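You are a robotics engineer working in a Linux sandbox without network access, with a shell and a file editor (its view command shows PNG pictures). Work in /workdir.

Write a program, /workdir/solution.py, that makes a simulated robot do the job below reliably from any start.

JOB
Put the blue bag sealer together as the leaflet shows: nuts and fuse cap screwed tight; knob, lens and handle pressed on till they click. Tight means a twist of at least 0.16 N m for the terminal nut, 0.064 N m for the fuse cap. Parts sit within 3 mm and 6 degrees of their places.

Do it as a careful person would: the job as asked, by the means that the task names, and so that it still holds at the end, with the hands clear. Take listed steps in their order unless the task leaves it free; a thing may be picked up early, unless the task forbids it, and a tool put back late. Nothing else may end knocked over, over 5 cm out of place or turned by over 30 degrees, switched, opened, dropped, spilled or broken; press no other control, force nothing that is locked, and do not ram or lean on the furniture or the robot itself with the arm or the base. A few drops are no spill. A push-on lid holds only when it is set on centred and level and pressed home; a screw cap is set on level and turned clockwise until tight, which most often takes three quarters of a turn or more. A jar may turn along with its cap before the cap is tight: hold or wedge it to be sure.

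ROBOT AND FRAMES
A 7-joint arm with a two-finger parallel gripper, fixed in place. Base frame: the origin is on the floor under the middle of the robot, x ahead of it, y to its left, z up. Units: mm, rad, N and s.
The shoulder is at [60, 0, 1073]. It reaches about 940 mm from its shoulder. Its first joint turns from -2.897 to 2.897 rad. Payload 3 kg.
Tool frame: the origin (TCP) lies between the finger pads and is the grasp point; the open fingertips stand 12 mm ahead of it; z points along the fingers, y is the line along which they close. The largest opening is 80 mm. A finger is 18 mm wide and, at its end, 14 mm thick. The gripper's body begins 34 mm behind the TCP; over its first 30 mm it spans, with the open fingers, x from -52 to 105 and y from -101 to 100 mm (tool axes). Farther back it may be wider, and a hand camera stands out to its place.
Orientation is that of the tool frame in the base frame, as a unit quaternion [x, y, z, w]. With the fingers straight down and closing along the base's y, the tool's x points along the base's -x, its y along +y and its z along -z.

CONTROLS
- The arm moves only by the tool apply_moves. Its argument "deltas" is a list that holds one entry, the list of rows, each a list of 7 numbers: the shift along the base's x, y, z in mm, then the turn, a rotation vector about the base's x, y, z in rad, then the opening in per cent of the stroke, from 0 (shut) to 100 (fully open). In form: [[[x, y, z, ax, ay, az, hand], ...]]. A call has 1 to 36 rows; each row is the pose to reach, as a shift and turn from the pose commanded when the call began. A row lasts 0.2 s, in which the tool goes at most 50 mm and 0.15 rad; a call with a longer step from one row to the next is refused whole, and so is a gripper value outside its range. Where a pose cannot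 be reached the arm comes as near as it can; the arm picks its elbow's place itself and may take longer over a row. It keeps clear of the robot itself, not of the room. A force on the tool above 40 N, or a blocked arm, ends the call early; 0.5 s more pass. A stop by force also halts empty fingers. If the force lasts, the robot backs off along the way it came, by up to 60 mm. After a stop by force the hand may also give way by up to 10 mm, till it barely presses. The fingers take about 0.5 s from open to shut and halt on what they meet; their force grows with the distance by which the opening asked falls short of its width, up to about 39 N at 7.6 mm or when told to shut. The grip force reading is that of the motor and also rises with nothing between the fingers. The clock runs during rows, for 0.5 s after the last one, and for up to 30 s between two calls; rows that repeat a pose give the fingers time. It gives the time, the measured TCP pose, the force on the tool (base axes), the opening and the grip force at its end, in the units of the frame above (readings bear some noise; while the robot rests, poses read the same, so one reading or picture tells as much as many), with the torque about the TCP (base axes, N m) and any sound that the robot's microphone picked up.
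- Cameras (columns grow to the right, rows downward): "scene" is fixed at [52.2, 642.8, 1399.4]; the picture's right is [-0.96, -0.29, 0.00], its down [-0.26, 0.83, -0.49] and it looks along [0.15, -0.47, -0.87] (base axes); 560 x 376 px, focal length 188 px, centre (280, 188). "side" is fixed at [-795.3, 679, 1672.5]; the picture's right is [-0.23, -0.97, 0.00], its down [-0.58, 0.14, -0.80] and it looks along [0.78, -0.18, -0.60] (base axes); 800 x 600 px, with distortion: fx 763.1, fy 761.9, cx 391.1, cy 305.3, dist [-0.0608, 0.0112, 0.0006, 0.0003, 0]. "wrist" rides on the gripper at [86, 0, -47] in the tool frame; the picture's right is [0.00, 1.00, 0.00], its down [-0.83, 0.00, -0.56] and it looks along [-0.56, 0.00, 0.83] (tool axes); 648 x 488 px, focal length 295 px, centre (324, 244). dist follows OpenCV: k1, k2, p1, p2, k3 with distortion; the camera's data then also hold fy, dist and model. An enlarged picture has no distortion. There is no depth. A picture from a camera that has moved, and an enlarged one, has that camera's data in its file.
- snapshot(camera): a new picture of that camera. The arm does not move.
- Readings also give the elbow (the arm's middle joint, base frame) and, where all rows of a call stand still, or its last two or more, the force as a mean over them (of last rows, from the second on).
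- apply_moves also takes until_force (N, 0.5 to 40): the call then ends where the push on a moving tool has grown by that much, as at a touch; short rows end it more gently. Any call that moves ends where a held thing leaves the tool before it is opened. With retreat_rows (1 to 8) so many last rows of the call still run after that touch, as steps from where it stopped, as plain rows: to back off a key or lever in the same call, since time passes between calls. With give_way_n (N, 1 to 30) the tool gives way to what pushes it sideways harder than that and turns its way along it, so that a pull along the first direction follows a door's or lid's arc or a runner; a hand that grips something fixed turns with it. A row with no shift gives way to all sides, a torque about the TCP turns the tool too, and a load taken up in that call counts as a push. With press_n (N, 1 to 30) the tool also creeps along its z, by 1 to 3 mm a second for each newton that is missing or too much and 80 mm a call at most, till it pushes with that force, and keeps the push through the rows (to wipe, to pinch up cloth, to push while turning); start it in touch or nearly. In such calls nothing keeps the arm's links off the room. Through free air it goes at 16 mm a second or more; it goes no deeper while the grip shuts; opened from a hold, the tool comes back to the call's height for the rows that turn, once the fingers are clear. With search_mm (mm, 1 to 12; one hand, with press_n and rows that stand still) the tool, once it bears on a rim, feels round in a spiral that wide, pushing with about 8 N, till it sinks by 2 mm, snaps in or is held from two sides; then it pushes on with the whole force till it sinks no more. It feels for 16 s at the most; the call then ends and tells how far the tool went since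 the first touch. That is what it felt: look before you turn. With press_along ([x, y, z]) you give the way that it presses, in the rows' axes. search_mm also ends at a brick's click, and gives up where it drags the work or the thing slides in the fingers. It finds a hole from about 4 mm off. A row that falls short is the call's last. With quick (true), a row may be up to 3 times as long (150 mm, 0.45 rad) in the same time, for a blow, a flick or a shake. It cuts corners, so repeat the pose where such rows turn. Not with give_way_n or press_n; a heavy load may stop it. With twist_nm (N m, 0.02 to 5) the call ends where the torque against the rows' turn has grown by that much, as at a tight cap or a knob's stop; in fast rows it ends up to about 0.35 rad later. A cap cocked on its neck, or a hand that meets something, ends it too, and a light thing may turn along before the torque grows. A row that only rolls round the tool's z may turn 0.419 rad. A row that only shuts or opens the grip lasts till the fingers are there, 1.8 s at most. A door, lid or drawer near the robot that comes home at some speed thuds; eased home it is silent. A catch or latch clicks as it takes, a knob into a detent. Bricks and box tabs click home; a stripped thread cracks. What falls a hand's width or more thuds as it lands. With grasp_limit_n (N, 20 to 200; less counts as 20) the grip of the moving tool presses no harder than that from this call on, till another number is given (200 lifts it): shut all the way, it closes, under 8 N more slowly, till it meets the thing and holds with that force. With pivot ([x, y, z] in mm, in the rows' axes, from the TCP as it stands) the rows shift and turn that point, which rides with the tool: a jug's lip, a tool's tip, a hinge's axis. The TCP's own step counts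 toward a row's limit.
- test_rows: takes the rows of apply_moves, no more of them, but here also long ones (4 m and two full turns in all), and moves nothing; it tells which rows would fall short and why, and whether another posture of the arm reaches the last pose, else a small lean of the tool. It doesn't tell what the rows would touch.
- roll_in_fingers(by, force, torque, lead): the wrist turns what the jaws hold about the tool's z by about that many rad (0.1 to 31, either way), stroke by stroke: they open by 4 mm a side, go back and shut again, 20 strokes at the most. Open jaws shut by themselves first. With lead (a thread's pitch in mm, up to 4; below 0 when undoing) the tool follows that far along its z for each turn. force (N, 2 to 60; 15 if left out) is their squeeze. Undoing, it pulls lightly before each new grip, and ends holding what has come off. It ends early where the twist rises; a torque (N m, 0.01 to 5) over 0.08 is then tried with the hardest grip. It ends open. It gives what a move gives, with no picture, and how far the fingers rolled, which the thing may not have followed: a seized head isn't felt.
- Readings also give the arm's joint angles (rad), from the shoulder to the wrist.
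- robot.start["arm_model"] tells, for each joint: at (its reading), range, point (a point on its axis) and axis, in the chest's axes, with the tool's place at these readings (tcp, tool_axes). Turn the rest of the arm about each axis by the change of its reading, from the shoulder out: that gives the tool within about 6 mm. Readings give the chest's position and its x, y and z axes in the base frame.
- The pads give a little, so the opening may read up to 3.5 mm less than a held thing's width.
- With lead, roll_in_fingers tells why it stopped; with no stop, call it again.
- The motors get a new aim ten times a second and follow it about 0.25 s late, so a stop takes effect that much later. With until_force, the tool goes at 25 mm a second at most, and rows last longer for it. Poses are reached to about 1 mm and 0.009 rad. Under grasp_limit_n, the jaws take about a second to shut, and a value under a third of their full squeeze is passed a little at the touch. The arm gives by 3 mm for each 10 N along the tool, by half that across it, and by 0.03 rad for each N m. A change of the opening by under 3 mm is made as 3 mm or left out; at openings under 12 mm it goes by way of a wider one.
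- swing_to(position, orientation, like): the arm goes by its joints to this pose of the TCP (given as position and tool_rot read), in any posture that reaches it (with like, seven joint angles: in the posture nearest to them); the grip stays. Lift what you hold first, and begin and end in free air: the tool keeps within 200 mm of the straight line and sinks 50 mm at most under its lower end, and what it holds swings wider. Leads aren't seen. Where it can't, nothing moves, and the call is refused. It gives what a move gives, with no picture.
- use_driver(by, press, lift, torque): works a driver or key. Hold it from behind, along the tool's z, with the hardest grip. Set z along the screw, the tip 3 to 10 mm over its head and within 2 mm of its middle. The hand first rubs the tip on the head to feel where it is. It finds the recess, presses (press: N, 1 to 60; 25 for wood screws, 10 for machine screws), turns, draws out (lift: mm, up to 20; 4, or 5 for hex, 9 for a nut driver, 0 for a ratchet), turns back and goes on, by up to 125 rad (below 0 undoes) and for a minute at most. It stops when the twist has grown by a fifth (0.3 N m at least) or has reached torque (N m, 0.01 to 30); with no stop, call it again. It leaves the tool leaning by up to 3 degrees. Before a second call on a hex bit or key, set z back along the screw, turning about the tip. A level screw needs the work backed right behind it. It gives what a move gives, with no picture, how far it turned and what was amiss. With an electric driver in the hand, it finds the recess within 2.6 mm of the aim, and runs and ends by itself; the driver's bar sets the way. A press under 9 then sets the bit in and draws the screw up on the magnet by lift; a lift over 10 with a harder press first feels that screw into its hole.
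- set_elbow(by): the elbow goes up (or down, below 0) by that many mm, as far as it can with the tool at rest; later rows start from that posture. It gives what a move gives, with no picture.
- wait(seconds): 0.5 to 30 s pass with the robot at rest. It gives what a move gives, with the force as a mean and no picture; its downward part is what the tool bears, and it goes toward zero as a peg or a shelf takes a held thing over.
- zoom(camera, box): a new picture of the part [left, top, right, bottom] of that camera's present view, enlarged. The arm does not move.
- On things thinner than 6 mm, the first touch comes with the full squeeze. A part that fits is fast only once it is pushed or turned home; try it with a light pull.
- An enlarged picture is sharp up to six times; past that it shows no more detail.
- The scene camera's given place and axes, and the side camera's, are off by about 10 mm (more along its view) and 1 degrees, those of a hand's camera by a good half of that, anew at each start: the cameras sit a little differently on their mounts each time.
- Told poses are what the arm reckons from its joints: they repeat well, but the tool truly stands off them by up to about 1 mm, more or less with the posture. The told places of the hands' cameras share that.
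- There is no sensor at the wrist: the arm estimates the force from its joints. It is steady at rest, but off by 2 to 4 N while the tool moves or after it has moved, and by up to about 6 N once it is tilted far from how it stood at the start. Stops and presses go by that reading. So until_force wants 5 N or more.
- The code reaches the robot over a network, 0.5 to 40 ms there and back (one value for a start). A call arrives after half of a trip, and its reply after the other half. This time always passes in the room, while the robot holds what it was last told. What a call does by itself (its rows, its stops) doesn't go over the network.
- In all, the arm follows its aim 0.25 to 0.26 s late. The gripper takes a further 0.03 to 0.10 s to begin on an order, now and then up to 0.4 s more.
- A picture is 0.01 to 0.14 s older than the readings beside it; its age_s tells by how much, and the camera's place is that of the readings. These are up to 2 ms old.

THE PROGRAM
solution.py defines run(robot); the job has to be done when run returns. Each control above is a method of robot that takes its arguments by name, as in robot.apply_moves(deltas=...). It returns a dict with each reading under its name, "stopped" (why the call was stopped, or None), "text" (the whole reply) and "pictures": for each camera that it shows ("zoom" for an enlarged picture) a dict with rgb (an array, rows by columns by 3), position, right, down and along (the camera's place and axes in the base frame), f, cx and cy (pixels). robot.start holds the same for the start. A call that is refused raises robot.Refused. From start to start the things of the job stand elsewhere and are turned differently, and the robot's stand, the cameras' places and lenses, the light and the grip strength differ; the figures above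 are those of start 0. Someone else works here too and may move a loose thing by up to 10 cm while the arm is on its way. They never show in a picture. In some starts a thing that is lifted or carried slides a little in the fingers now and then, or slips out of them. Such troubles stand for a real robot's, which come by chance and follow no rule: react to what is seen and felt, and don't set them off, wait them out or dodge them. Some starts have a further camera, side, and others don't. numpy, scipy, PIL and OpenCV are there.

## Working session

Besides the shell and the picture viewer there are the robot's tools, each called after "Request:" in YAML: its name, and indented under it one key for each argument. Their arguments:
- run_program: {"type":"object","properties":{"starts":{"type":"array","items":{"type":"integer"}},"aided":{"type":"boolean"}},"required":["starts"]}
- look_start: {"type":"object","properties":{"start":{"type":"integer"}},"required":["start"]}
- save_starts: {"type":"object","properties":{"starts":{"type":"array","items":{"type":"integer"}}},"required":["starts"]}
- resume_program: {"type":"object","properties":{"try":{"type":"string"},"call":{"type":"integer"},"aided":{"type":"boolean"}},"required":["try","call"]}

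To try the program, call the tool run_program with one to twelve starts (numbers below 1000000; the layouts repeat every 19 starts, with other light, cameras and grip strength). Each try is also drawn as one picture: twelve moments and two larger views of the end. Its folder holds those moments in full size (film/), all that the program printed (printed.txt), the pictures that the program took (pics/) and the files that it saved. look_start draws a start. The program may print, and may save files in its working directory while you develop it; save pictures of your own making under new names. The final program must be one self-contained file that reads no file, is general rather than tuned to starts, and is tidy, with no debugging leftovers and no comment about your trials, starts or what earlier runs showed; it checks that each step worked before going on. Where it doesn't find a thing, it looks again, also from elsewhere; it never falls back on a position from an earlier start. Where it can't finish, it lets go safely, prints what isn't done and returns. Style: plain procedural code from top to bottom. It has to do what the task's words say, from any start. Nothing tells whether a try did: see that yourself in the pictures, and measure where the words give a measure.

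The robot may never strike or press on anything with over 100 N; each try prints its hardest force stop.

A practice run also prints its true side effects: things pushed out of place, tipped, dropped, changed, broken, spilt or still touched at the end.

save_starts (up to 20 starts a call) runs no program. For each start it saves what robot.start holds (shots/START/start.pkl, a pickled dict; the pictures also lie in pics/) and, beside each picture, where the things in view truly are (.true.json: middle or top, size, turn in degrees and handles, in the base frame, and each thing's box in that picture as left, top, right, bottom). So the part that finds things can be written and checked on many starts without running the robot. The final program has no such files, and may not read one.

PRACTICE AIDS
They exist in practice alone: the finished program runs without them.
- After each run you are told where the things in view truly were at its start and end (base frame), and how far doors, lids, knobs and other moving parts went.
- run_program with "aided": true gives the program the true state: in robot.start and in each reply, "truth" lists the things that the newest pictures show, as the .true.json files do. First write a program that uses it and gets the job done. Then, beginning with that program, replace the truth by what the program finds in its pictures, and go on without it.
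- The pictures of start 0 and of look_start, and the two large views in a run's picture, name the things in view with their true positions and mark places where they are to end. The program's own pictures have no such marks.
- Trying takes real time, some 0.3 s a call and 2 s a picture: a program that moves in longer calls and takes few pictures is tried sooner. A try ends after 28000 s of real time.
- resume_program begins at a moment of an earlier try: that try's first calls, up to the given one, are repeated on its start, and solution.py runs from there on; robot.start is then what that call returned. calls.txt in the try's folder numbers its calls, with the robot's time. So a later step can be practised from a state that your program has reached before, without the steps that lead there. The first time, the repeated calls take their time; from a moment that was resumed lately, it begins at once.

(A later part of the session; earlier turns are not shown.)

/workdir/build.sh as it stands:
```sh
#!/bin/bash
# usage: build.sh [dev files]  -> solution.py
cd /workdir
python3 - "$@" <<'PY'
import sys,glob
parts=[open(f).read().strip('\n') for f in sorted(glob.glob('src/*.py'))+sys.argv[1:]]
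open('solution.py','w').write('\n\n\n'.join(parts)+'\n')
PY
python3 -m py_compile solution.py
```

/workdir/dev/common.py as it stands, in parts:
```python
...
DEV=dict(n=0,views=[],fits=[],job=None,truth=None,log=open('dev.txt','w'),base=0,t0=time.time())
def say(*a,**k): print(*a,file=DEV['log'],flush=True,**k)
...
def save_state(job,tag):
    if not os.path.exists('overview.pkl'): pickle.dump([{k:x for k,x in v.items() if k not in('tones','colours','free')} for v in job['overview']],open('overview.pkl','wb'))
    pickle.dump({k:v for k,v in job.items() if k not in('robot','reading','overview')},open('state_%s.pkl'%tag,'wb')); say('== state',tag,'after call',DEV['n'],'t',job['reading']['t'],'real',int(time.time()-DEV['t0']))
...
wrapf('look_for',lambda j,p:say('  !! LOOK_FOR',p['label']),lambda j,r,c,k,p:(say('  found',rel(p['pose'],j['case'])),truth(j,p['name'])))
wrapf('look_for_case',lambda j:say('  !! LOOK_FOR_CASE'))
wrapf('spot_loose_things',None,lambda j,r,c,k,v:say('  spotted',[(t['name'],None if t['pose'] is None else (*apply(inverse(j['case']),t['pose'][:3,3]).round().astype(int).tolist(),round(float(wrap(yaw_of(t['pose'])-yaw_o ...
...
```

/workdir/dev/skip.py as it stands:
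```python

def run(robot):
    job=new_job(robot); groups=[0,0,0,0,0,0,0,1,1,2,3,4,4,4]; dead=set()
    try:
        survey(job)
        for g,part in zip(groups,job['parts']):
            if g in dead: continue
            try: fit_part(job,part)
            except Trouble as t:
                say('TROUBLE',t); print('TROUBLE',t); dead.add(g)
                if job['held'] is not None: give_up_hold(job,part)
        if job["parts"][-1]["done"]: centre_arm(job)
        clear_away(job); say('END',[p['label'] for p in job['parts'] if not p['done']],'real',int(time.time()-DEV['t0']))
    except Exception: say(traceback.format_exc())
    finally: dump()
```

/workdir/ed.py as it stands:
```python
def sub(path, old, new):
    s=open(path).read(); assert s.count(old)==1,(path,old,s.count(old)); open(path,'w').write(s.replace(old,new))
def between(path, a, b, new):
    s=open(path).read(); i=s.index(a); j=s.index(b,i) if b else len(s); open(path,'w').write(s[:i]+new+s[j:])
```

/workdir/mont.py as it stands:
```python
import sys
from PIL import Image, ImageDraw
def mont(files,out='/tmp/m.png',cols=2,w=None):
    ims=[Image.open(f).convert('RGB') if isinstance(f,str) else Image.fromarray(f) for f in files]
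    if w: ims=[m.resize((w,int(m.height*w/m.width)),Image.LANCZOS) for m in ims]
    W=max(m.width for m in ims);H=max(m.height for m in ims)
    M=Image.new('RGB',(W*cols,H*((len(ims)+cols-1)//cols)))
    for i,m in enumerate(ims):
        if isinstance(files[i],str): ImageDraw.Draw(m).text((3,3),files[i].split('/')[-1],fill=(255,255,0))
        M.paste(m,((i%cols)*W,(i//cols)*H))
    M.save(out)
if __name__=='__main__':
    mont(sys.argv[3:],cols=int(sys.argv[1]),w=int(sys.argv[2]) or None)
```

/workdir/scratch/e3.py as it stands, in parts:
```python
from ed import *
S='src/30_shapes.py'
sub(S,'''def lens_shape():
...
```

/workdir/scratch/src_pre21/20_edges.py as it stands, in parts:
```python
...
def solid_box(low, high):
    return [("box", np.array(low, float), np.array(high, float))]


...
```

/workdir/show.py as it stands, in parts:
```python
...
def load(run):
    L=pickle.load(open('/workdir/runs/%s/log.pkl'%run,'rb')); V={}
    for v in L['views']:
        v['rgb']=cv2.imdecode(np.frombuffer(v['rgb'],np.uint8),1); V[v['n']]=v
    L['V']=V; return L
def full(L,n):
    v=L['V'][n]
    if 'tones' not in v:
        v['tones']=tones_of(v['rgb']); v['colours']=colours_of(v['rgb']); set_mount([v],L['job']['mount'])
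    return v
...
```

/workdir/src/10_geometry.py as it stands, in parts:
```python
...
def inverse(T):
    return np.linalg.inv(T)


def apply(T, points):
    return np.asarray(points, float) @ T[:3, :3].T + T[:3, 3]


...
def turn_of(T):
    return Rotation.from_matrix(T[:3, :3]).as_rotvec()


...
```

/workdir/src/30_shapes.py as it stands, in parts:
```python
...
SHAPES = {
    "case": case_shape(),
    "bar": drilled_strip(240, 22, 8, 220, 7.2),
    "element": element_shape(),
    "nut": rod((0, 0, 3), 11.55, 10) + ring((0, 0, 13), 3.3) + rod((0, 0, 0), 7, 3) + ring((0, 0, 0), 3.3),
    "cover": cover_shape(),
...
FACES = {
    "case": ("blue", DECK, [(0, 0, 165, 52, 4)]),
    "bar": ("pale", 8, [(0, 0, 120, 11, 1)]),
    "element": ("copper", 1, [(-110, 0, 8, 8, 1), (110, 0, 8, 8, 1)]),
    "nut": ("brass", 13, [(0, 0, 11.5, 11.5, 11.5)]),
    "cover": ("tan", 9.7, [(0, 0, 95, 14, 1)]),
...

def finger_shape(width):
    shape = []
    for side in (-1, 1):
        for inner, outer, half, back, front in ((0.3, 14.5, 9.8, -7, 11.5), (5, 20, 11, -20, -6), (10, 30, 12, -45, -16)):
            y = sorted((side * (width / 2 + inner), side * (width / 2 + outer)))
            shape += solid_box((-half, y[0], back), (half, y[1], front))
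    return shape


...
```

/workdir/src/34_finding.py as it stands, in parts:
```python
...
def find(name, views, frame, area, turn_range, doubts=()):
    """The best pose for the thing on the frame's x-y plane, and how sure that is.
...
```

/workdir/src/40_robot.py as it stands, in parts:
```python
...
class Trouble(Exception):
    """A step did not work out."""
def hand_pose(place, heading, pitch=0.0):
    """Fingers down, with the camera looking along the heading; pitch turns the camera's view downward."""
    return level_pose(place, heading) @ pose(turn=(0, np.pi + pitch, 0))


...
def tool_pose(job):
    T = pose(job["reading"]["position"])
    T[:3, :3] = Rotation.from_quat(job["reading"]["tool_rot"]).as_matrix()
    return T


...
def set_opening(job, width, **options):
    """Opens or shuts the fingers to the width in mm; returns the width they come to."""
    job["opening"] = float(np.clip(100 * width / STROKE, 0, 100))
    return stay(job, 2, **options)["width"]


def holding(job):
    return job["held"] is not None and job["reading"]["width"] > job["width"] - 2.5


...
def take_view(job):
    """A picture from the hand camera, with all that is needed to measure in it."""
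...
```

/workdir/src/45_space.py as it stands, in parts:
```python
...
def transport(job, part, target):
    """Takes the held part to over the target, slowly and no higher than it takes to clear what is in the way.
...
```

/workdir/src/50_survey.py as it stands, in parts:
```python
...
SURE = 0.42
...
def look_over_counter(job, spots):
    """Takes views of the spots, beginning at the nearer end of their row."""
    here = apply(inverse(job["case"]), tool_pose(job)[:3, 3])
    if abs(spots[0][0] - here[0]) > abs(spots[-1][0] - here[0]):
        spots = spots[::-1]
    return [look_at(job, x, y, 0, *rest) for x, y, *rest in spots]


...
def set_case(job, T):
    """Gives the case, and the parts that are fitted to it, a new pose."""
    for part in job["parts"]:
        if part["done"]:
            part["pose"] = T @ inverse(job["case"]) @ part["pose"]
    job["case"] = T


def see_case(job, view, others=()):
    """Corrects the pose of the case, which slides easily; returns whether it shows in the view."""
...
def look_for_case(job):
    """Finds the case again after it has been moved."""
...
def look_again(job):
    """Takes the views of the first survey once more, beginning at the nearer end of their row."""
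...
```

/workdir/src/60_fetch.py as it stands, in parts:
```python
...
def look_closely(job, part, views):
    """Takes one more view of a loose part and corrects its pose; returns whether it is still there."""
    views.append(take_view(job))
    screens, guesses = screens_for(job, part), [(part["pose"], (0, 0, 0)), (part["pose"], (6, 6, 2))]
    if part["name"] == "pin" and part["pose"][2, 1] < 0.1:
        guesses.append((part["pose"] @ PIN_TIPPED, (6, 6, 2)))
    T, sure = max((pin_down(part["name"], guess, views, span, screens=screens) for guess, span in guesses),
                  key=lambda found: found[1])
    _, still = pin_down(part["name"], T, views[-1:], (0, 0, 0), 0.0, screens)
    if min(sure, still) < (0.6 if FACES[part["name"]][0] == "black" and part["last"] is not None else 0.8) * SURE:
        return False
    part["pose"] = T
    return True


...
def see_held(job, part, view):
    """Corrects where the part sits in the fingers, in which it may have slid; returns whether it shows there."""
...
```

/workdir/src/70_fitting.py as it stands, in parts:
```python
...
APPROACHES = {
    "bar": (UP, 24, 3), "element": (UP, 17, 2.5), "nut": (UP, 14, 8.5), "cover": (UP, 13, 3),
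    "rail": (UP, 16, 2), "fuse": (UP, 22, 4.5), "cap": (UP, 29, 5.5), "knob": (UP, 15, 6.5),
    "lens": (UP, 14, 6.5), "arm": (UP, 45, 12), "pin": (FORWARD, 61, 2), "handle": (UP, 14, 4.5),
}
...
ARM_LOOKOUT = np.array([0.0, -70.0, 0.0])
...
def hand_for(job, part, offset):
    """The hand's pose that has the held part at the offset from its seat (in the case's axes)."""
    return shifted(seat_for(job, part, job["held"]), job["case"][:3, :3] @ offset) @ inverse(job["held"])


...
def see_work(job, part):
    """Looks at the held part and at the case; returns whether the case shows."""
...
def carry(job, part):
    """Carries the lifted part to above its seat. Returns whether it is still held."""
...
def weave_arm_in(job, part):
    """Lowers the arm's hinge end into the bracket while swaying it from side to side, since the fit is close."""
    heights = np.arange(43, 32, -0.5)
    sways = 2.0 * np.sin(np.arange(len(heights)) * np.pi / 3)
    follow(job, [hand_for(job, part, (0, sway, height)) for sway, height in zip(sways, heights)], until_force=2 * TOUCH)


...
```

Request:
run_program:
  starts: [153]
  aided: true

```text
start 153: the program ran to its end; ended at 1350 s after 563 calls; force stops 0; side effects: none; picture: runs/044_start153/film.png
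truly, at the start (base frame, mm): blue sealer case middle [518.0, 445.0, 757.0], turned -45.0 degrees; insulating bar middle [171.0, 577.0, 718.0], turned -49.0 degrees; heating element middle [202.0, 604.0, 715.0], turned -49.0 degrees; clamp rail middle [269.0, 662.0, 718.0], turned -49.0 degrees; clamp rail middle [299.0, 688.0, 718.0], turned -49.0 degrees; strip cover middle [236.0, 633.0, 719.0], turned -49.0 degrees; ceramic fuse middle [681.0, 91.0, 722.0], turned -42.0 degrees; blue pressure arm middle [429.0, 342.0, 724.0], turned -48.0 degrees; hinge pin middle [764.0, 184.0, 720.0], turned -42.0 degrees; terminal nut middle [712.0, 104.0, 712.0], turned 72.0 degrees; terminal nut middle [652.0, 108.0, 712.0], turned 161.0 degrees; fuse cap middle [633.0, 231.0, 719.0], turned 14.0 degrees; timer knob middle [671.0, 178.0, 714.0], turned -42.0 degrees; lamp lens middle [820.0, 164.0, 709.0], turned 154.0 degrees; arm handle middle [693.0, 258.0, 716.0], turned -42.0 degrees; serving spoon middle [625.0, 699.0, 982.0], turned 86.0 degrees
truly, at the end (base frame, mm): blue sealer case middle [515.0, 443.0, 757.0], turned -45.0 degrees; insulating bar middle [549.0, 427.0, 766.0], turned -45.0 degrees; heating element middle [549.0, 427.0, 771.0], turned -45.0 degrees; clamp rail middle [533.0, 411.0, 766.0], turned -45.0 degrees; clamp rail middle [564.0, 442.0, 766.0], turned -45.0 degrees; strip cover middle [549.0, 425.0, 768.0], turned -45.0 degrees; ceramic fuse middle [447.0, 460.0, 778.0], turned -59.0 degrees; blue pressure arm middle [524.0, 451.0, 795.0], turned -45.0 degrees; hinge pin middle [425.0, 547.0, 797.0], turned -45.0 degrees; terminal nut middle [471.0, 505.0, 778.0], turned 12.0 degrees; terminal nut middle [627.0, 349.0, 778.0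], turned 52.0 degrees; fuse cap middle [448.0, 460.0, 784.0], turned -31.0 degrees; timer knob middle [515.0, 393.0, 773.0], turned -73.0 degrees; lamp lens middle [571.0, 337.0, 771.0], turned 64.0 degrees; arm handle middle [602.0, 374.0, 817.0], turned -45.0 degrees; bag sealer leaflet middle [810.0, 426.0, 841.0], turned -43.0 degrees
The sealer is put together.
```

```bash
cd /workdir; sed -n '/## hinge pin/,$p' runs/044_start153/dev.txt | cut -c1-200 | head -70; cat show.py
```

```text
## hinge pin
   choice [-0.  -3.6  3. ] direct cost 3 lean/roll -0.08 0.00 pitch -0.08 head 1.60 swing 0.0 gap 3.7 low 6.9 0.0s
   look#494 True 0.65 0.65 0.50 0.65 [-0.2 -0.8  0. ] [0 0 2] at [361.1 -36.9  16.6] [-2  0 30]
   choice [-0.  -3.6  3. ] direct cost 3 lean/roll -0.08 0.00 pitch -0.08 head 1.60 swing 0.0 gap 3.8 low 6.9 0.0s
   look#496 True 0.55 0.55 0.45 0.65 [-0.2 -0.5  1.6] [ 0  0 10] at [360.9 -37.5  18.2] [-2  0 41]
  grip True w 14.2 force 39.3 at [361.7 -41.3  21.1 heading 1.61 wrist -0.18
   held#501 True 0.58 0.56 [-0.4  0.5  0.3] [ 4  0 11] w 14.2
   transport True [-137.3  -83.3  132. ] 5.6s
   held#508 True 0.58 0.58 [ 0.3  0.4 -0.2] [4 0 2] w 14.2
   case#508 True 0.64 0.63 [-0.1 -0.  -0.1] [0 0 0]
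   held#510 True 0.64 0.64 [ 0.1 -0.1 -0.1] [2 0 1] w 14.2
   case#510 True 0.50 0.50 [-0.   1.4 -1.1] [0 0 1]
   held#512 True 0.68 0.68 [ 0.  0. -0.] [1 0 0] w 14.2
   case#512 True 0.49 0.44 [ 0.   0.8 -1.5] [0 0 1]
   held#514 True 0.64 0.64 [ 0. -0.  0.] [-1  0  0] w 14.2
   case#514 False 0.35 0.36 [-0.  0.  0.] [0 0 0]
  #515 apply {'until_force': 8.0} [-138.3  -79.7   98.7] F [-1.9, -1.9, 0.2] w 14.2 | stopped in row 4: touch
  #516 apply {'until_force': 8.0} [-138.1  -33.7  100.5] F [-2.1, -3.5, 3.2] w 14.2 | stopped in row 21: touch
   held#517 True 0.39 0.40 [-0.  -0.4  0.3] [26  0  0] w 14.2
   held#519 True 0.67 0.67 [ 0.1 -0.1  0.2] [51  0 -4] w 14.2
   case#519 False 0.34 0.35 [-0.  0.  0.] [0 0 0]
   held#521 True 0.68 0.68 [-0.1  0.1 -0. ] [ 3  0 -2] w 14.2
   case#521 True 0.52 0.34 [-0.3 -0.1  1.9] [ 0  0 -4]
   held#523 True 0.68 0.68 [ 0.  -0.1  0.1] [ 0  0 -1] w 14.2
   case#523 True 0.49 0.47 [-0.  -0.6  0.5] [ 0  0 -2]
   held#525 True 0.30 0.30 [-0. -0.  0.] [0 0 0] w 14.2
  set_on True [ 0.5 -0.5  0.1]
   case#530 True 0.71 0.71 [ 0.  -0.6  0.3] [ 0  0 -3]
   seat#530 1.0 0.71 0.71 0.39 0.39 [ 0.3  0.2 -0.9] [-1  0  9]
  INSPECT pin True 0.71 0.71 0.39 0.39 [ 0.3  0.2 -0.9] [-1  0  9]
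   TRUE hinge pin [-137.4    9.8   94.8] yaw 0 tilt 90 [ 86. 105.]
== state 13 after call 530 t 1295.5 real 767
## handle
   choice [ 0.  0. 17.] direct cost 2 lean/roll -0.00 0.00 pitch -0.00 head -3.08 swing 0.0 gap 6.9 low 10.0 0.0s
   look#532 True 0.79 0.79 0.79 [0.3 0.1 0. ] [ 0  0 -5] at [258.1  -5.    5. ] [-2  1 52]
   choice [ 0.  0. 17.] direct cost 2 lean/roll -0.00 0.00 pitch -0.00 head -3.09 swing 0.0 gap 6.9 low 10.0 0.0s
   look#534 True 0.69 0.69 0.63 [-0.5 -0.2 -1.8] [ 0  1 -1] at [257.6  -5.2   3.3] [-2  2 51]
  grip True w 45.4 force 38.9 at [257.4  -5.5  20.2 heading -3.08 wrist 1.24
   held#539 True 0.67 0.67 [0.1 0.1 1.8] [  2 -13   0] w 45.4
   transport True [110.   11.4 145.5] 4.2s
   held#543 True 0.59 0.59 [-0.3 -0.  -0.1] [ 1 13  4] w 45.4
   case#543 True 0.51 0.51 [1.  0.1 0. ] [0 0 0]
   arm#543 0.39 0.40 [ 0.5 -0.5 -0.3] [10 -1 -1]
   held#545 True 0.58 0.57 [ 0.  -0.1 -0.1] [1 0 0] w 45.4
   case#545 True 0.65 0.65 [0.1 0.2 0.4] [0 0 0]
   arm#545 0.60 0.59 [ 0.7 -0.6 -0.4] [10 -1 -1]
   held#547 True 0.57 0.57 [ 0.1 -0.1 -0.1] [ 0 -4  0] w 45.4
   case#547 True 0.65 0.65 [0.2 0.  0. ] [ 0  0 -1]
   arm#547 0.59 0.60 [ 0.8 -0.6 -0.4] [10 -1 -1]
   held#550 True 0.55 0.55 [-0.4  0.1 -0.3] [ -2 -17 -10] w 45.4
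  set_on True [ 0.1 -0.3  0.2]
  #552 apply {'until_force': 28} [109.   12.1 120.8] F [-3.8, 2.9, 3.3] w 45.4 | heard: snap
   case#562 True 0.67 0.67 [-0.2  0.1  0.3] [0 0 0]
   arm#562 0.62 0.64 [ 1.  -0.2 -0.2] [10 -1  1]
import sys,pickle,cv2,numpy as np,glob
exec(''.join(open(f).read() for f in sorted(glob.glob('/workdir/src/*.py'))))
from mont import mont
def load(run):
    L=pickle.load(open('/workdir/runs/%s/log.pkl'%run,'rb')); V={}
    for v in L['views']:
        v['rgb']=cv2.imdecode(np.frombuffer(v['rgb'],np.uint8),1); V[v['n']]=v
    L['V']=V; return L
def full(L,n):
    v=L['V'][n]
    if 'tones' not in v:
        v['tones']=tones_of(v['rgb']); v['colours']=colours_of(v['rgb']); set_mount([v],L['job']['mount'])
    return v
def draw(v,items,crop=None,size=640):
    pts=[seen_edges(v,SHAPES[n],T,1.0,sc)['pixels'] for n,T,sc in items]
    H,W=v['rgb'].shape[:2]; x0,y0,x1,y1=0,0,W,H
    if crop and len(pts) and len(pts[-1]):
        c=(pts[-1].min(0)+pts[-1].max(0))/2; h=max(45,(pts[-1].max(0)-pts[-1].min(0)).max()/2+15)
        x0,y0=int(max(0,c[0]-h*1.33)),int(max(0,c[1]-h)); x1,y1=int(min(W,c[0]+h*1.33)),int(min(H,c[1]+h))
    s=min(size/(x1-x0),size*.753/(y1-y0)); im=cv2.resize(v['rgb'][y0:y1,x0:x1],None,fx=s,fy=s,interpolation=cv2.INTER_CUBIC)
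    for k,p in enumerate(pts):
        for q in (p+.5-(x0,y0))*s: cv2.circle(im,(int(q[0]),int(q[1])),0 if s<1.5 else 1,[(0,255,0),(255,0,255),(255,255,0),(0,255,255)][k%4],-1)
    cv2.putText(im,str(v['n']),(5,18),0,.6,(255,255,0),2); return im
if __name__=='__main__':
    L=load(sys.argv[1]); out=[]
    for a in sys.argv[2:]:
        n,*nm=a.split(':'); v=full(L,int(n))
        F=[f for f in L['fits'] if f[3][-1]==int(n) and f[0]!='?' and (not nm or f[0]==nm[0])][-3:]
        print(n,[(f[0],round(f[2],2),f[5]) for f in F])
        out.append(draw(v,[(f[0],f[1],[(SHAPES[s],P) for s,P in f[4]]) for f in F],bool(nm)))
    mont(out,cols=2)
```

```bash
cd /workdir && ./py show.py 044_start153 508 510 514 543
```

```text
508 [('pin', 0.58, 'fit_near_or_far'), ('case', 0.64, 'fit_near_or_far'), ('case', 0.63, 'fit_near_or_far')]
510 [('pin', 0.64, 'fit_near_or_far'), ('case', 0.5, 'fit_near_or_far'), ('case', 0.5, 'fit_near_or_far')]
514 [('pin', 0.64, 'fit_near_or_far'), ('case', 0.35, 'fit_near_or_far'), ('case', 0.36, 'fit_near_or_far')]
543 [('case', 0.51, 'fit_near_or_far'), ('arm', 0.39, 'fit_near_or_far'), ('arm', 0.4, 'fit_near_or_far')]
```

View /tmp/m.png

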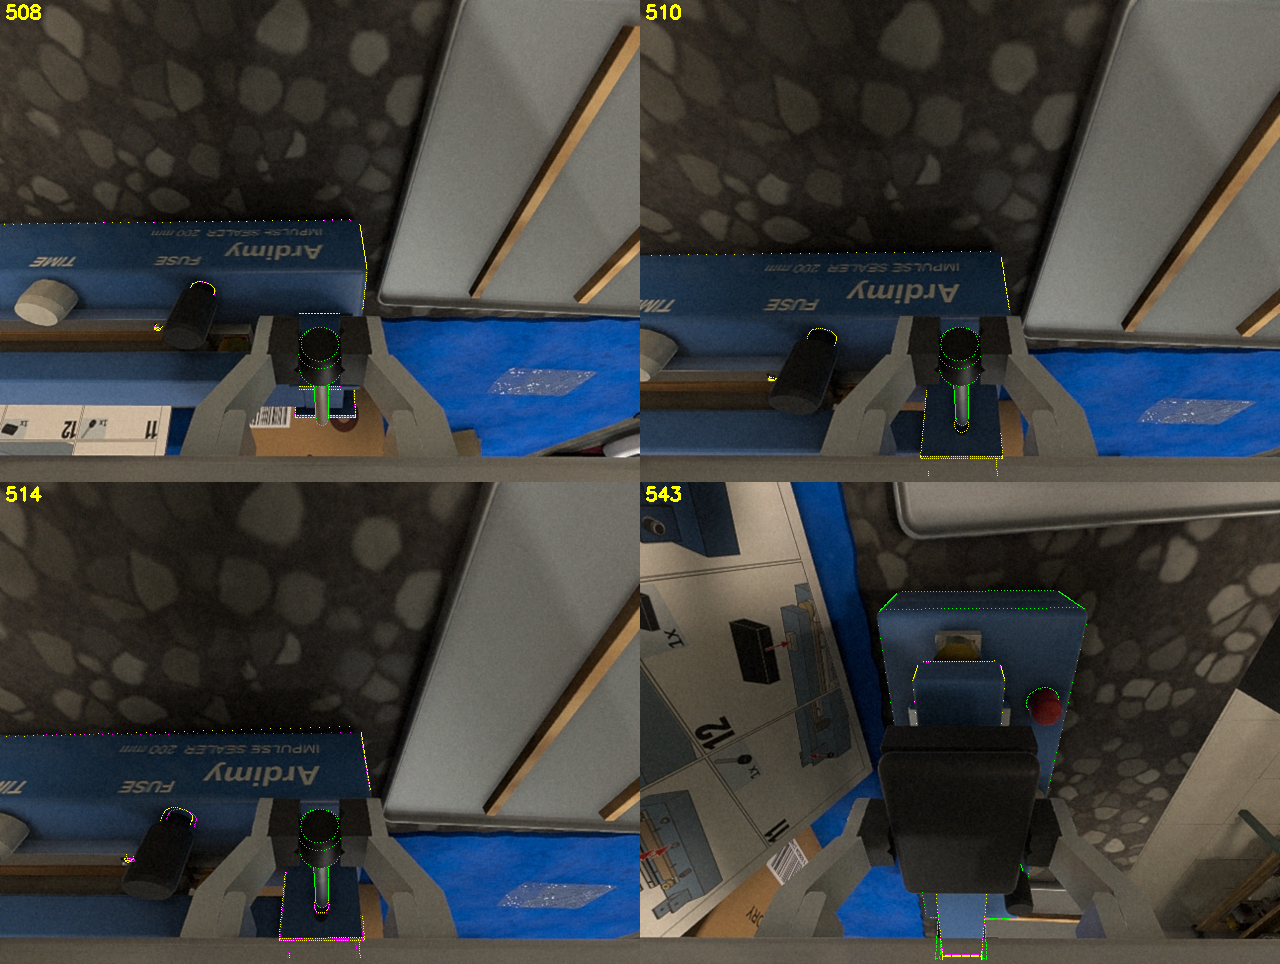

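```bash
cd /workdir && cat > /tmp/band.py <<'EOF'
from show import *
import os
rows=[];ims=[]
for d in sorted(glob.glob('runs/04[24]_start*')+glob.glob('runs/041_start12*')):
    L=load(d.split('/')[1]); m=L['job']['mount']; V=L['views'][::3]
    A=np.array([cv2.GaussianBlur(v['rgb'],(0,0),1).astype(np.float32).mean(axis=2)[400:] for v in V])
    g=np.abs(np.diff(A,axis=2)).mean(axis=0)  # horizontal texture
    gy=np.abs(np.diff(A,axis=1)).mean(axis=0)
    out=[]
    for c in (40,324,608):
        p=gy[:,c-25:c+25].mean(axis=1); r=p.argmax(); out.append((400+r+.5,round(float(p[r]/np.median(p[:20])),1)))
    v=V[0]; r=out[1][0]; ray=m[:3,:3]@np.array([0,(r-v['centre'][1])/v['f'],1])
    print(d[-8:],m[:3,3].round(1),out,ray.round(3))
    if out[1][1]>2 : rows.append((m[0,3],m[2,3],ray[0],ray[2]))
    ims.append(np.median([v['rgb'][300:] for v in V],axis=0).astype(np.uint8))
R=np.array(rows); n=np.c_[R[:,3],-R[:,2]]; n/=np.linalg.norm(n,axis=1)[:,None]; b=(n*R[:,:2]).sum(1)
x=np.linalg.lstsq(n,b,rcond=None)[0]; print(x,(n@x-b).round(2))
mont(ims[:12],cols=3,w=430)
EOF
./py /tmp/band.py
```

```text
start120 [ 76.7   2.  -39.9] [(np.float64(421.5), 1.6), (np.float64(405.5), 1.4), (np.float64(417.5), 1.4)] [-1.01  -0.004  0.531]
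start121 [ 85.2  -7.4 -43.4] [(np.float64(441.5), 1.5), (np.float64(444.5), 2.3), (np.float64(419.5), 1.6)] [-1.123 -0.008  0.453]
start122 [ 87.2   2.5 -47.8] [(np.float64(427.5), 1.1), (np.float64(426.5), 2.2), (np.float64(453.5), 1.7)] [-1.078  0.007  0.474]
start123 [ 80.4  -1.  -44.9] [(np.float64(474.5), 1.6), (np.float64(425.5), 1.6), (np.float64(476.5), 2.1)] [-1.075 -0.002  0.475]
start124 [ 89.9   4.1 -51.5] [(np.float64(431.5), 1.8), (np.float64(418.5), 2.2), (np.float64(476.5), 1.5)] [-1.055  0.005  0.489]
start125 [ 84.9  -3.3 -54.4] [(np.float64(427.5), 1.4), (np.float64(475.5), 1.6), (np.float64(410.5), 1.2)] [-1.213e+00 -1.000e-03  3.850e-01]
start126 [ 84.2   3.  -47.9] [(np.float64(473.5), 2.0), (np.float64(426.5), 1.9), (np.float64(413.5), 1.4)] [-1.072 -0.002  0.488]
start127 [ 80.2  -0.3 -46.9] [(np.float64(462.5), 1.4), (np.float64(416.5), 1.8), (np.float64(458.5), 1.6)] [-1.052 -0.012  0.488]
start128 [ 79.2   1.1 -34.1] [(np.float64(428.5), 1.4), (np.float64(472.5), 1.7), (np.float64(406.5), 1.3)] [-1.204 -0.011  0.392]
start129 [ 96.1  -4.2 -53.2] [(np.float64(440.5), 1.5), (np.float64(449.5), 1.5), (np.float64(435.5), 1.6)] [-1.142  0.004  0.43 ]
start129 [ 96.1  -4.3 -53.2] [(np.float64(437.5), 1.6), (np.float64(484.5), 1.8), (np.float64(450.5), 1.2)] [-1.24   0.004  0.363]
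start134 [ 86.8   2.9 -48.4] [(np.float64(470.5), 1.7), (np.float64(438.5), 1.7), (np.float64(450.5), 1.4)] [-1.108e+00 -1.000e-03  4.590e-01]
start135 [ 90.   -3.  -48.2] [(np.float64(440.5), 1.7), (np.float64(434.5), 2.0), (np.float64(481.5), 2.2)] [-1.095 -0.008  0.47 ]
start136 [ 82.4  -1.6 -45.5] [(np.float64(481.5), 1.7), (np.float64(448.5), 1.5), (np.float64(484.5), 1.4)] [-1.132  0.014  0.449]
start137 [ 84.3  -1.6 -42.8] [(np.float64(411.5), 1.1), (np.float64(442.5), 1.5), (np.float64(432.5), 1.5)] [-1.12   0.002  0.448]
start138 [ 89.3  -3.  -47. ] [(np.float64(448.5), 1.6), (np.float64(439.5), 1.7), (np.float64(444.5), 1.7)] [-1.108 -0.002  0.465]
start139 [ 81.9  -0.9 -35.1] [(np.float64(425.5), 1.8), (np.float64(473.5), 2.4), (np.float64(452.5), 1.5)] [-1.206 -0.007  0.394]
start140 [ 89.9  -1.9 -38.6] [(np.float64(472.5), 1.6), (np.float64(485.5), 1.9), (np.float64(468.5), 1.6)] [-1.242 -0.005  0.364]
start141 [ 89.8   0.9 -52.8] [(np.float64(408.5), 1.2), (np.float64(481.5), 2.8), (np.float64(477.5), 1.5)] [-1.233  0.006  0.363]
start142 [ 80.    2.9 -47.7] [(np.float64(460.5), 1.5), (np.float64(419.5), 2.0), (np.float64(465.5), 1.5)] [-1.052 -0.007  0.499]
start143 [ 83.1  -0.6 -45. ] [(np.float64(438.5), 1.9), (np.float64(431.5), 1.6), (np.float64(482.5), 1.7)] [-1.09  -0.004  0.467]
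start144 [ 85.5  -3.8 -44.2] [(np.float64(438.5), 1.4), (np.float64(438.5), 1.7), (np.float64(437.5), 1.5)] [-1.11   0.004  0.454]
start153 [ 90.2   0.8 -60. ] [(np.float64(460.5), 3.9), (np.float64(461.5), 4.6), (np.float64(462.5), 5.3)] [-1.18  -0.007  0.395]
[ 94.56600317 -51.13082575] [ -3.65  -0.05   2.28 -11.28   2.93   9.78]
```

View /tmp/m.png

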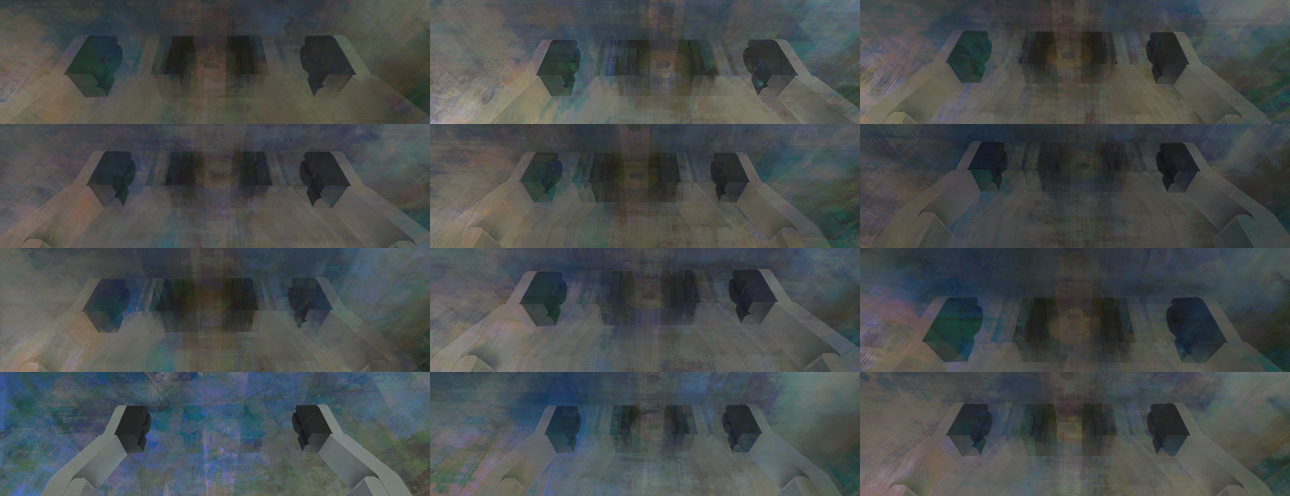

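```bash
cd /workdir && cat > /tmp/r153.py <<'EOF'
from show import *
import json,os
from PIL import Image
L=load('044_start153'); job=L['job']; st=pickle.load(open('runs/044_start153/state_13.pkl','rb')); job.update(st)
def view(n,width=45.4):
    p=json.load(open('runs/043_start153/pics/%d_wrist.json'%n)); p['rgb']=np.array(Image.open('runs/043_start153/pics/%d_wrist.png'%n).convert('RGB'))
    class R:
        def snapshot(s,camera): return {'pictures':{'wrist':p}}
    job['robot']=R(); job['reading']={'width':width}; v=take_view(job); v['n']=n; return v
part=job['parts'][-1]; job['held']=inverse(hand_pose((0,0,17),0)); job['width']=45.4
_fit=fit
def fit(*a,**k):
    r=_fit(*a,**k); S.append(round(r[1],2)); return r
S=[]
v=view(548,79.9); see_case(job,v); see_case(job,v); print(548,S); c0=job['case'].copy()
for n in (557,561):
    S=[]; v=view(n); see_held(job,part,v)
    if n==561: print(n,see_case(job,v,[(SHAPES['handle'],v['tool']@job['held'])]),S,(inverse(c0)@job['case'])[:3,3])
for ns in ((564,566),(568,570)):
    for held in (0,1):
        vs=[view(n) for n in ns]
        if held:
            for v in vs: v['screens'].append((SHAPES['handle'],v['tool']@job['held']))
        T,sure=find('case',vs,c0,((-330,-250),(330,250)),np.pi/2); S=[]
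        set_case(job,T); ok=[see_case(job,v) for v in vs]
        print(ns,held,round(sure,2),(inverse(c0)@T)[:3,3].round(1),turn_of(inverse(c0)@T).round(2),ok,S); set_case(job,c0)
for n in (508,510,512,514):
    v=full(L,n); v['screens']=[(finger_shape(14.2),v['tool'])]
    if n==508:
        st=pickle.load(open('runs/044_start153/state_12.pkl','rb')); job.update(st); c0=job['case'].copy()
    P=[f for f in L['fits'] if f[3][-1]==n and f[0]=='pin'][-1][1]; S=[]
    print(n,see_case(job,v,[(SHAPES['pin'],P)]),S,(inverse(c0)@job['case'])[:3,3].round(1))
EOF
echo BEFORE; ./py /tmp/r153.py
cat > /tmp/e4.py <<'EOF'
from ed import *
sub("src/30_shapes.py", '''def finger_shape(width):
    shape = []
''', '''def finger_shape(width):
    """The fingers and the front of the gripper's body."""
    shape = solid_box((-23, -101, -45), (23, 101, -34.5))
''')
EOF
./py /tmp/e4.py; echo AFTER; ./py /tmp/r153.py
```

```text
BEFORE
548 []
561 False [] [0. 0. 0.]
(564, 566) 0 0.27 [ 0.1 -0.1  0.4] [-0.  0.  0.] [True, True] []
(564, 566) 1 0.4 [ 0.1 -0.1  0.4] [-0.  0. -0.] [True, True] []
(568, 570) 0 0.15 [  6.2 -13.5   4.4] [ 0.   -0.   -0.07] [False, True] []
(568, 570) 1 0.26 [ 1.6 -8.8  0.6] [-0.    0.   -0.06] [True, True] []
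508 True [] [-0.1 -0.  -0.1]
510 True [] [-0.1  1.3 -1.2]
512 True [] [-0.1  2.2 -2.7]
514 False [] [-0.1  2.2 -2.7]
AFTER
548 []
561 True [] [ 1.14740459 -0.00564008  0.85087749]
(564, 566) 0 0.27 [ 0.1 -0.1  0.4] [-0.  0.  0.] [True, True] []
(564, 566) 1 0.4 [ 0.1 -0.1  0.4] [-0.  0. -0.] [True, True] []
(568, 570) 0 0.15 [  6.2 -13.5   4.4] [ 0.   -0.   -0.07] [False, True] []
(568, 570) 1 0.26 [ 1.6 -8.8  0.6] [-0.    0.   -0.06] [True, True] []
508 True [] [-0.1 -0.  -0.1]
510 True [] [-0.2  0.3  0.1]
512 True [] [-0.1  0.2 -0. ]
514 True [] [-0.2  0.1 -0. ]
```

```bash
cd /workdir && cat > /tmp/e5.py <<'EOF'
from ed import *
between("src/50_survey.py", "def look_for_case(job):", "def look_again(job):", '''def look_for_case(job, in_hand=()):
    """Finds the case again after it has been moved; in_hand holds the shape and pose, in the hand, of what is held."""
    before = job["case"]
    for turn in (0.0, 0.5):
        views = look_over_counter(job, [(60, -40, turn - 0.6, 0.2, 320), (-40, -40, turn + 0.3, 0.1, 320)])
        for view in views:
            view["screens"] += [(shape, view["tool"] @ held) for shape, held in in_hand]
        T, sure = find("case", views, before, ((-330, -250), (330, 250)), np.pi / 2)
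        for guess in [T] * (sure > 0.2) + [before]:
            set_case(job, guess)
            if all(see_case(job, view) for view in views):
                return
    raise Trouble("the sealer's case is not in sight")


''')
between("src/70_fitting.py", "def carry(job, part):", "def weave_arm_in(job, part):", '''def carry(job, part):
    """Carries the lifted part to above its seat, and looks for the case if that does not show there.
    Returns whether the part is still held."""
    side, hover, _ = APPROACHES[part["name"]]
    offset = side * hover + ARM_LOOKOUT * (part["name"] == "arm")
    if not transport(job, part, hand_for(job, part, offset)):
        return False
    if see_work(job, part) or not holding(job):
        return holding(job)
    look_for_case(job, [(SHAPES[part["name"]], job["held"])])
    return transport(job, part, hand_for(job, part, offset))


''')
EOF
cat ed.py; ./py /tmp/e5.py && sed -n '/^def look_for_case/,/^def hunt_round/p' src/50_survey.py && sed -n '/^def carry/,/^def outward_of/p' src/70_fitting.py; sed -i "s/wrapf('look_for_case',lambda j:/wrapf('look_for_case',lambda j,*a:/" dev/common.py
```

```text
def sub(path, old, new):
    s=open(path).read(); assert s.count(old)==1,(path,old,s.count(old)); open(path,'w').write(s.replace(old,new))
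def between(path, a, b, new):
    s=open(path).read(); i=s.index(a); j=s.index(b,i) if b else len(s); open(path,'w').write(s[:i]+new+s[j:])
def look_for_case(job, in_hand=()):
    """Finds the case again after it has been moved; in_hand holds the shape and pose, in the hand, of what is held."""
    before = job["case"]
    for turn in (0.0, 0.5):
        views = look_over_counter(job, [(60, -40, turn - 0.6, 0.2, 320), (-40, -40, turn + 0.3, 0.1, 320)])
        for view in views:
            view["screens"] += [(shape, view["tool"] @ held) for shape, held in in_hand]
        T, sure = find("case", views, before, ((-330, -250), (330, 250)), np.pi / 2)
        for guess in [T] * (sure > 0.2) + [before]:
            set_case(job, guess)
            if all(see_case(job, view) for view in views):
                return
    raise Trouble("the sealer's case is not in sight")


def look_again(job):
    """Takes the views of the first survey once more, beginning at the nearer end of their row."""
    views, here = [], tool_pose(job)[:3, 3]
    first, last = (np.linalg.norm(job["overview"][end]["tool"][:3, 3] - here) for end in (0, -1))
    for before in job["overview"][::1 if first < last else -1]:
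        travel(job, before["tool"])
        views.append(take_view(job))
    return views


def hunt_round(job, part, views, spot, radius):
def carry(job, part):
    """Carries the lifted part to above its seat, and looks for the case if that does not show there.
    Returns whether the part is still held."""
    side, hover, _ = APPROACHES[part["name"]]
    offset = side * hover + ARM_LOOKOUT * (part["name"] == "arm")
    if not transport(job, part, hand_for(job, part, offset)):
        return False
    if see_work(job, part) or not holding(job):
        return holding(job)
    look_for_case(job, [(SHAPES[part["name"]], job["held"])])
    return transport(job, part, hand_for(job, part, offset))


def weave_arm_in(job, part):
    """Lowers the arm's hinge end into the bracket while swaying it from side to side, since the fit is close."""
    heights = np.arange(43, 32, -0.5)
    sways = 2.0 * np.sin(np.arange(len(heights)) * np.pi / 3)
    follow(job, [hand_for(job, part, (0, sway, height)) for sway, height in zip(sways, heights)], until_force=2 * TOUCH)


def outward_of(rail):
```

```bash
cd /workdir && cat > /tmp/e6.py <<'EOF'
from ed import *
sub("src/60_fetch.py", '''    if min(sure, still) < (0.6 if FACES[part["name"]][0] == "black" and part["last"] is not None else 0.8) * SURE:
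        return False
''', '''    found_twice = any(np.linalg.norm(place - part["pose"][:3, 3]) < 4 for place in part["missed"])
    faint = found_twice or FACES[part["name"]][0] == "black" and part["last"] is not None
    if min(sure, still) < (0.6 if faint else 0.8) * SURE:
        return False
''')
EOF
./py /tmp/e6.py; sed -i 's/calls=2200,limit=3300/calls=2200,limit=2700/' dev/drop.py
cat > dev/drop.py <<'EOF'
# forced drops: opens the fingers part way along the first carry of a part
DEV.update(calls=2200,limit=2700,dropped=[],rng=None)
DROP_P=dict(bar=.4,element=.7,nut=.2,cover=.4,rail=.3,fuse=.6,cap=.7,knob=.7,lens=.6,arm=.6,pin=.8,handle=.7)
_transport=transport; _follow=follow; _holding=holding
def transport(job,part,target):
    global follow
    if DEV['rng'] is None: DEV['rng']=np.random.default_rng(int(abs(job['mount'][:3,3]).sum()*1e4))
    if part['label'] in DEV['dropped'] or not part['direct']: return _transport(job,part,target)
    DEV['dropped'].append(part['label']); frac=DEV['rng'].uniform(.1,.95)
    if DEV['rng'].uniform()>DROP_P[part['name']]: return _transport(job,part,target)
    poses=[]
    def note(job,leg,**k): poses.extend(leg[:-1]); return True
    follow=note
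    try: _transport(job,part,target)
    finally: follow=_follow
    n=max(1,int(frac*(len(poses)-2)))
    if not follow(job,poses[:n]): return False
    job['opening']=min(100,(job['width']+14)/.8); follow(job,poses[n:n+2])
    set_opening(job,0); say('  !! DROP',part['label'],'at',apply(inverse(job['case']),tool_pose(job)[:3,3]),'call',DEV['n']); save_state(job,'d%d'%len(DEV['dropped'])); return False
EOF
./build.sh dev/common.py dev/skip.py dev/drop.py
```

```text
(no output)
```

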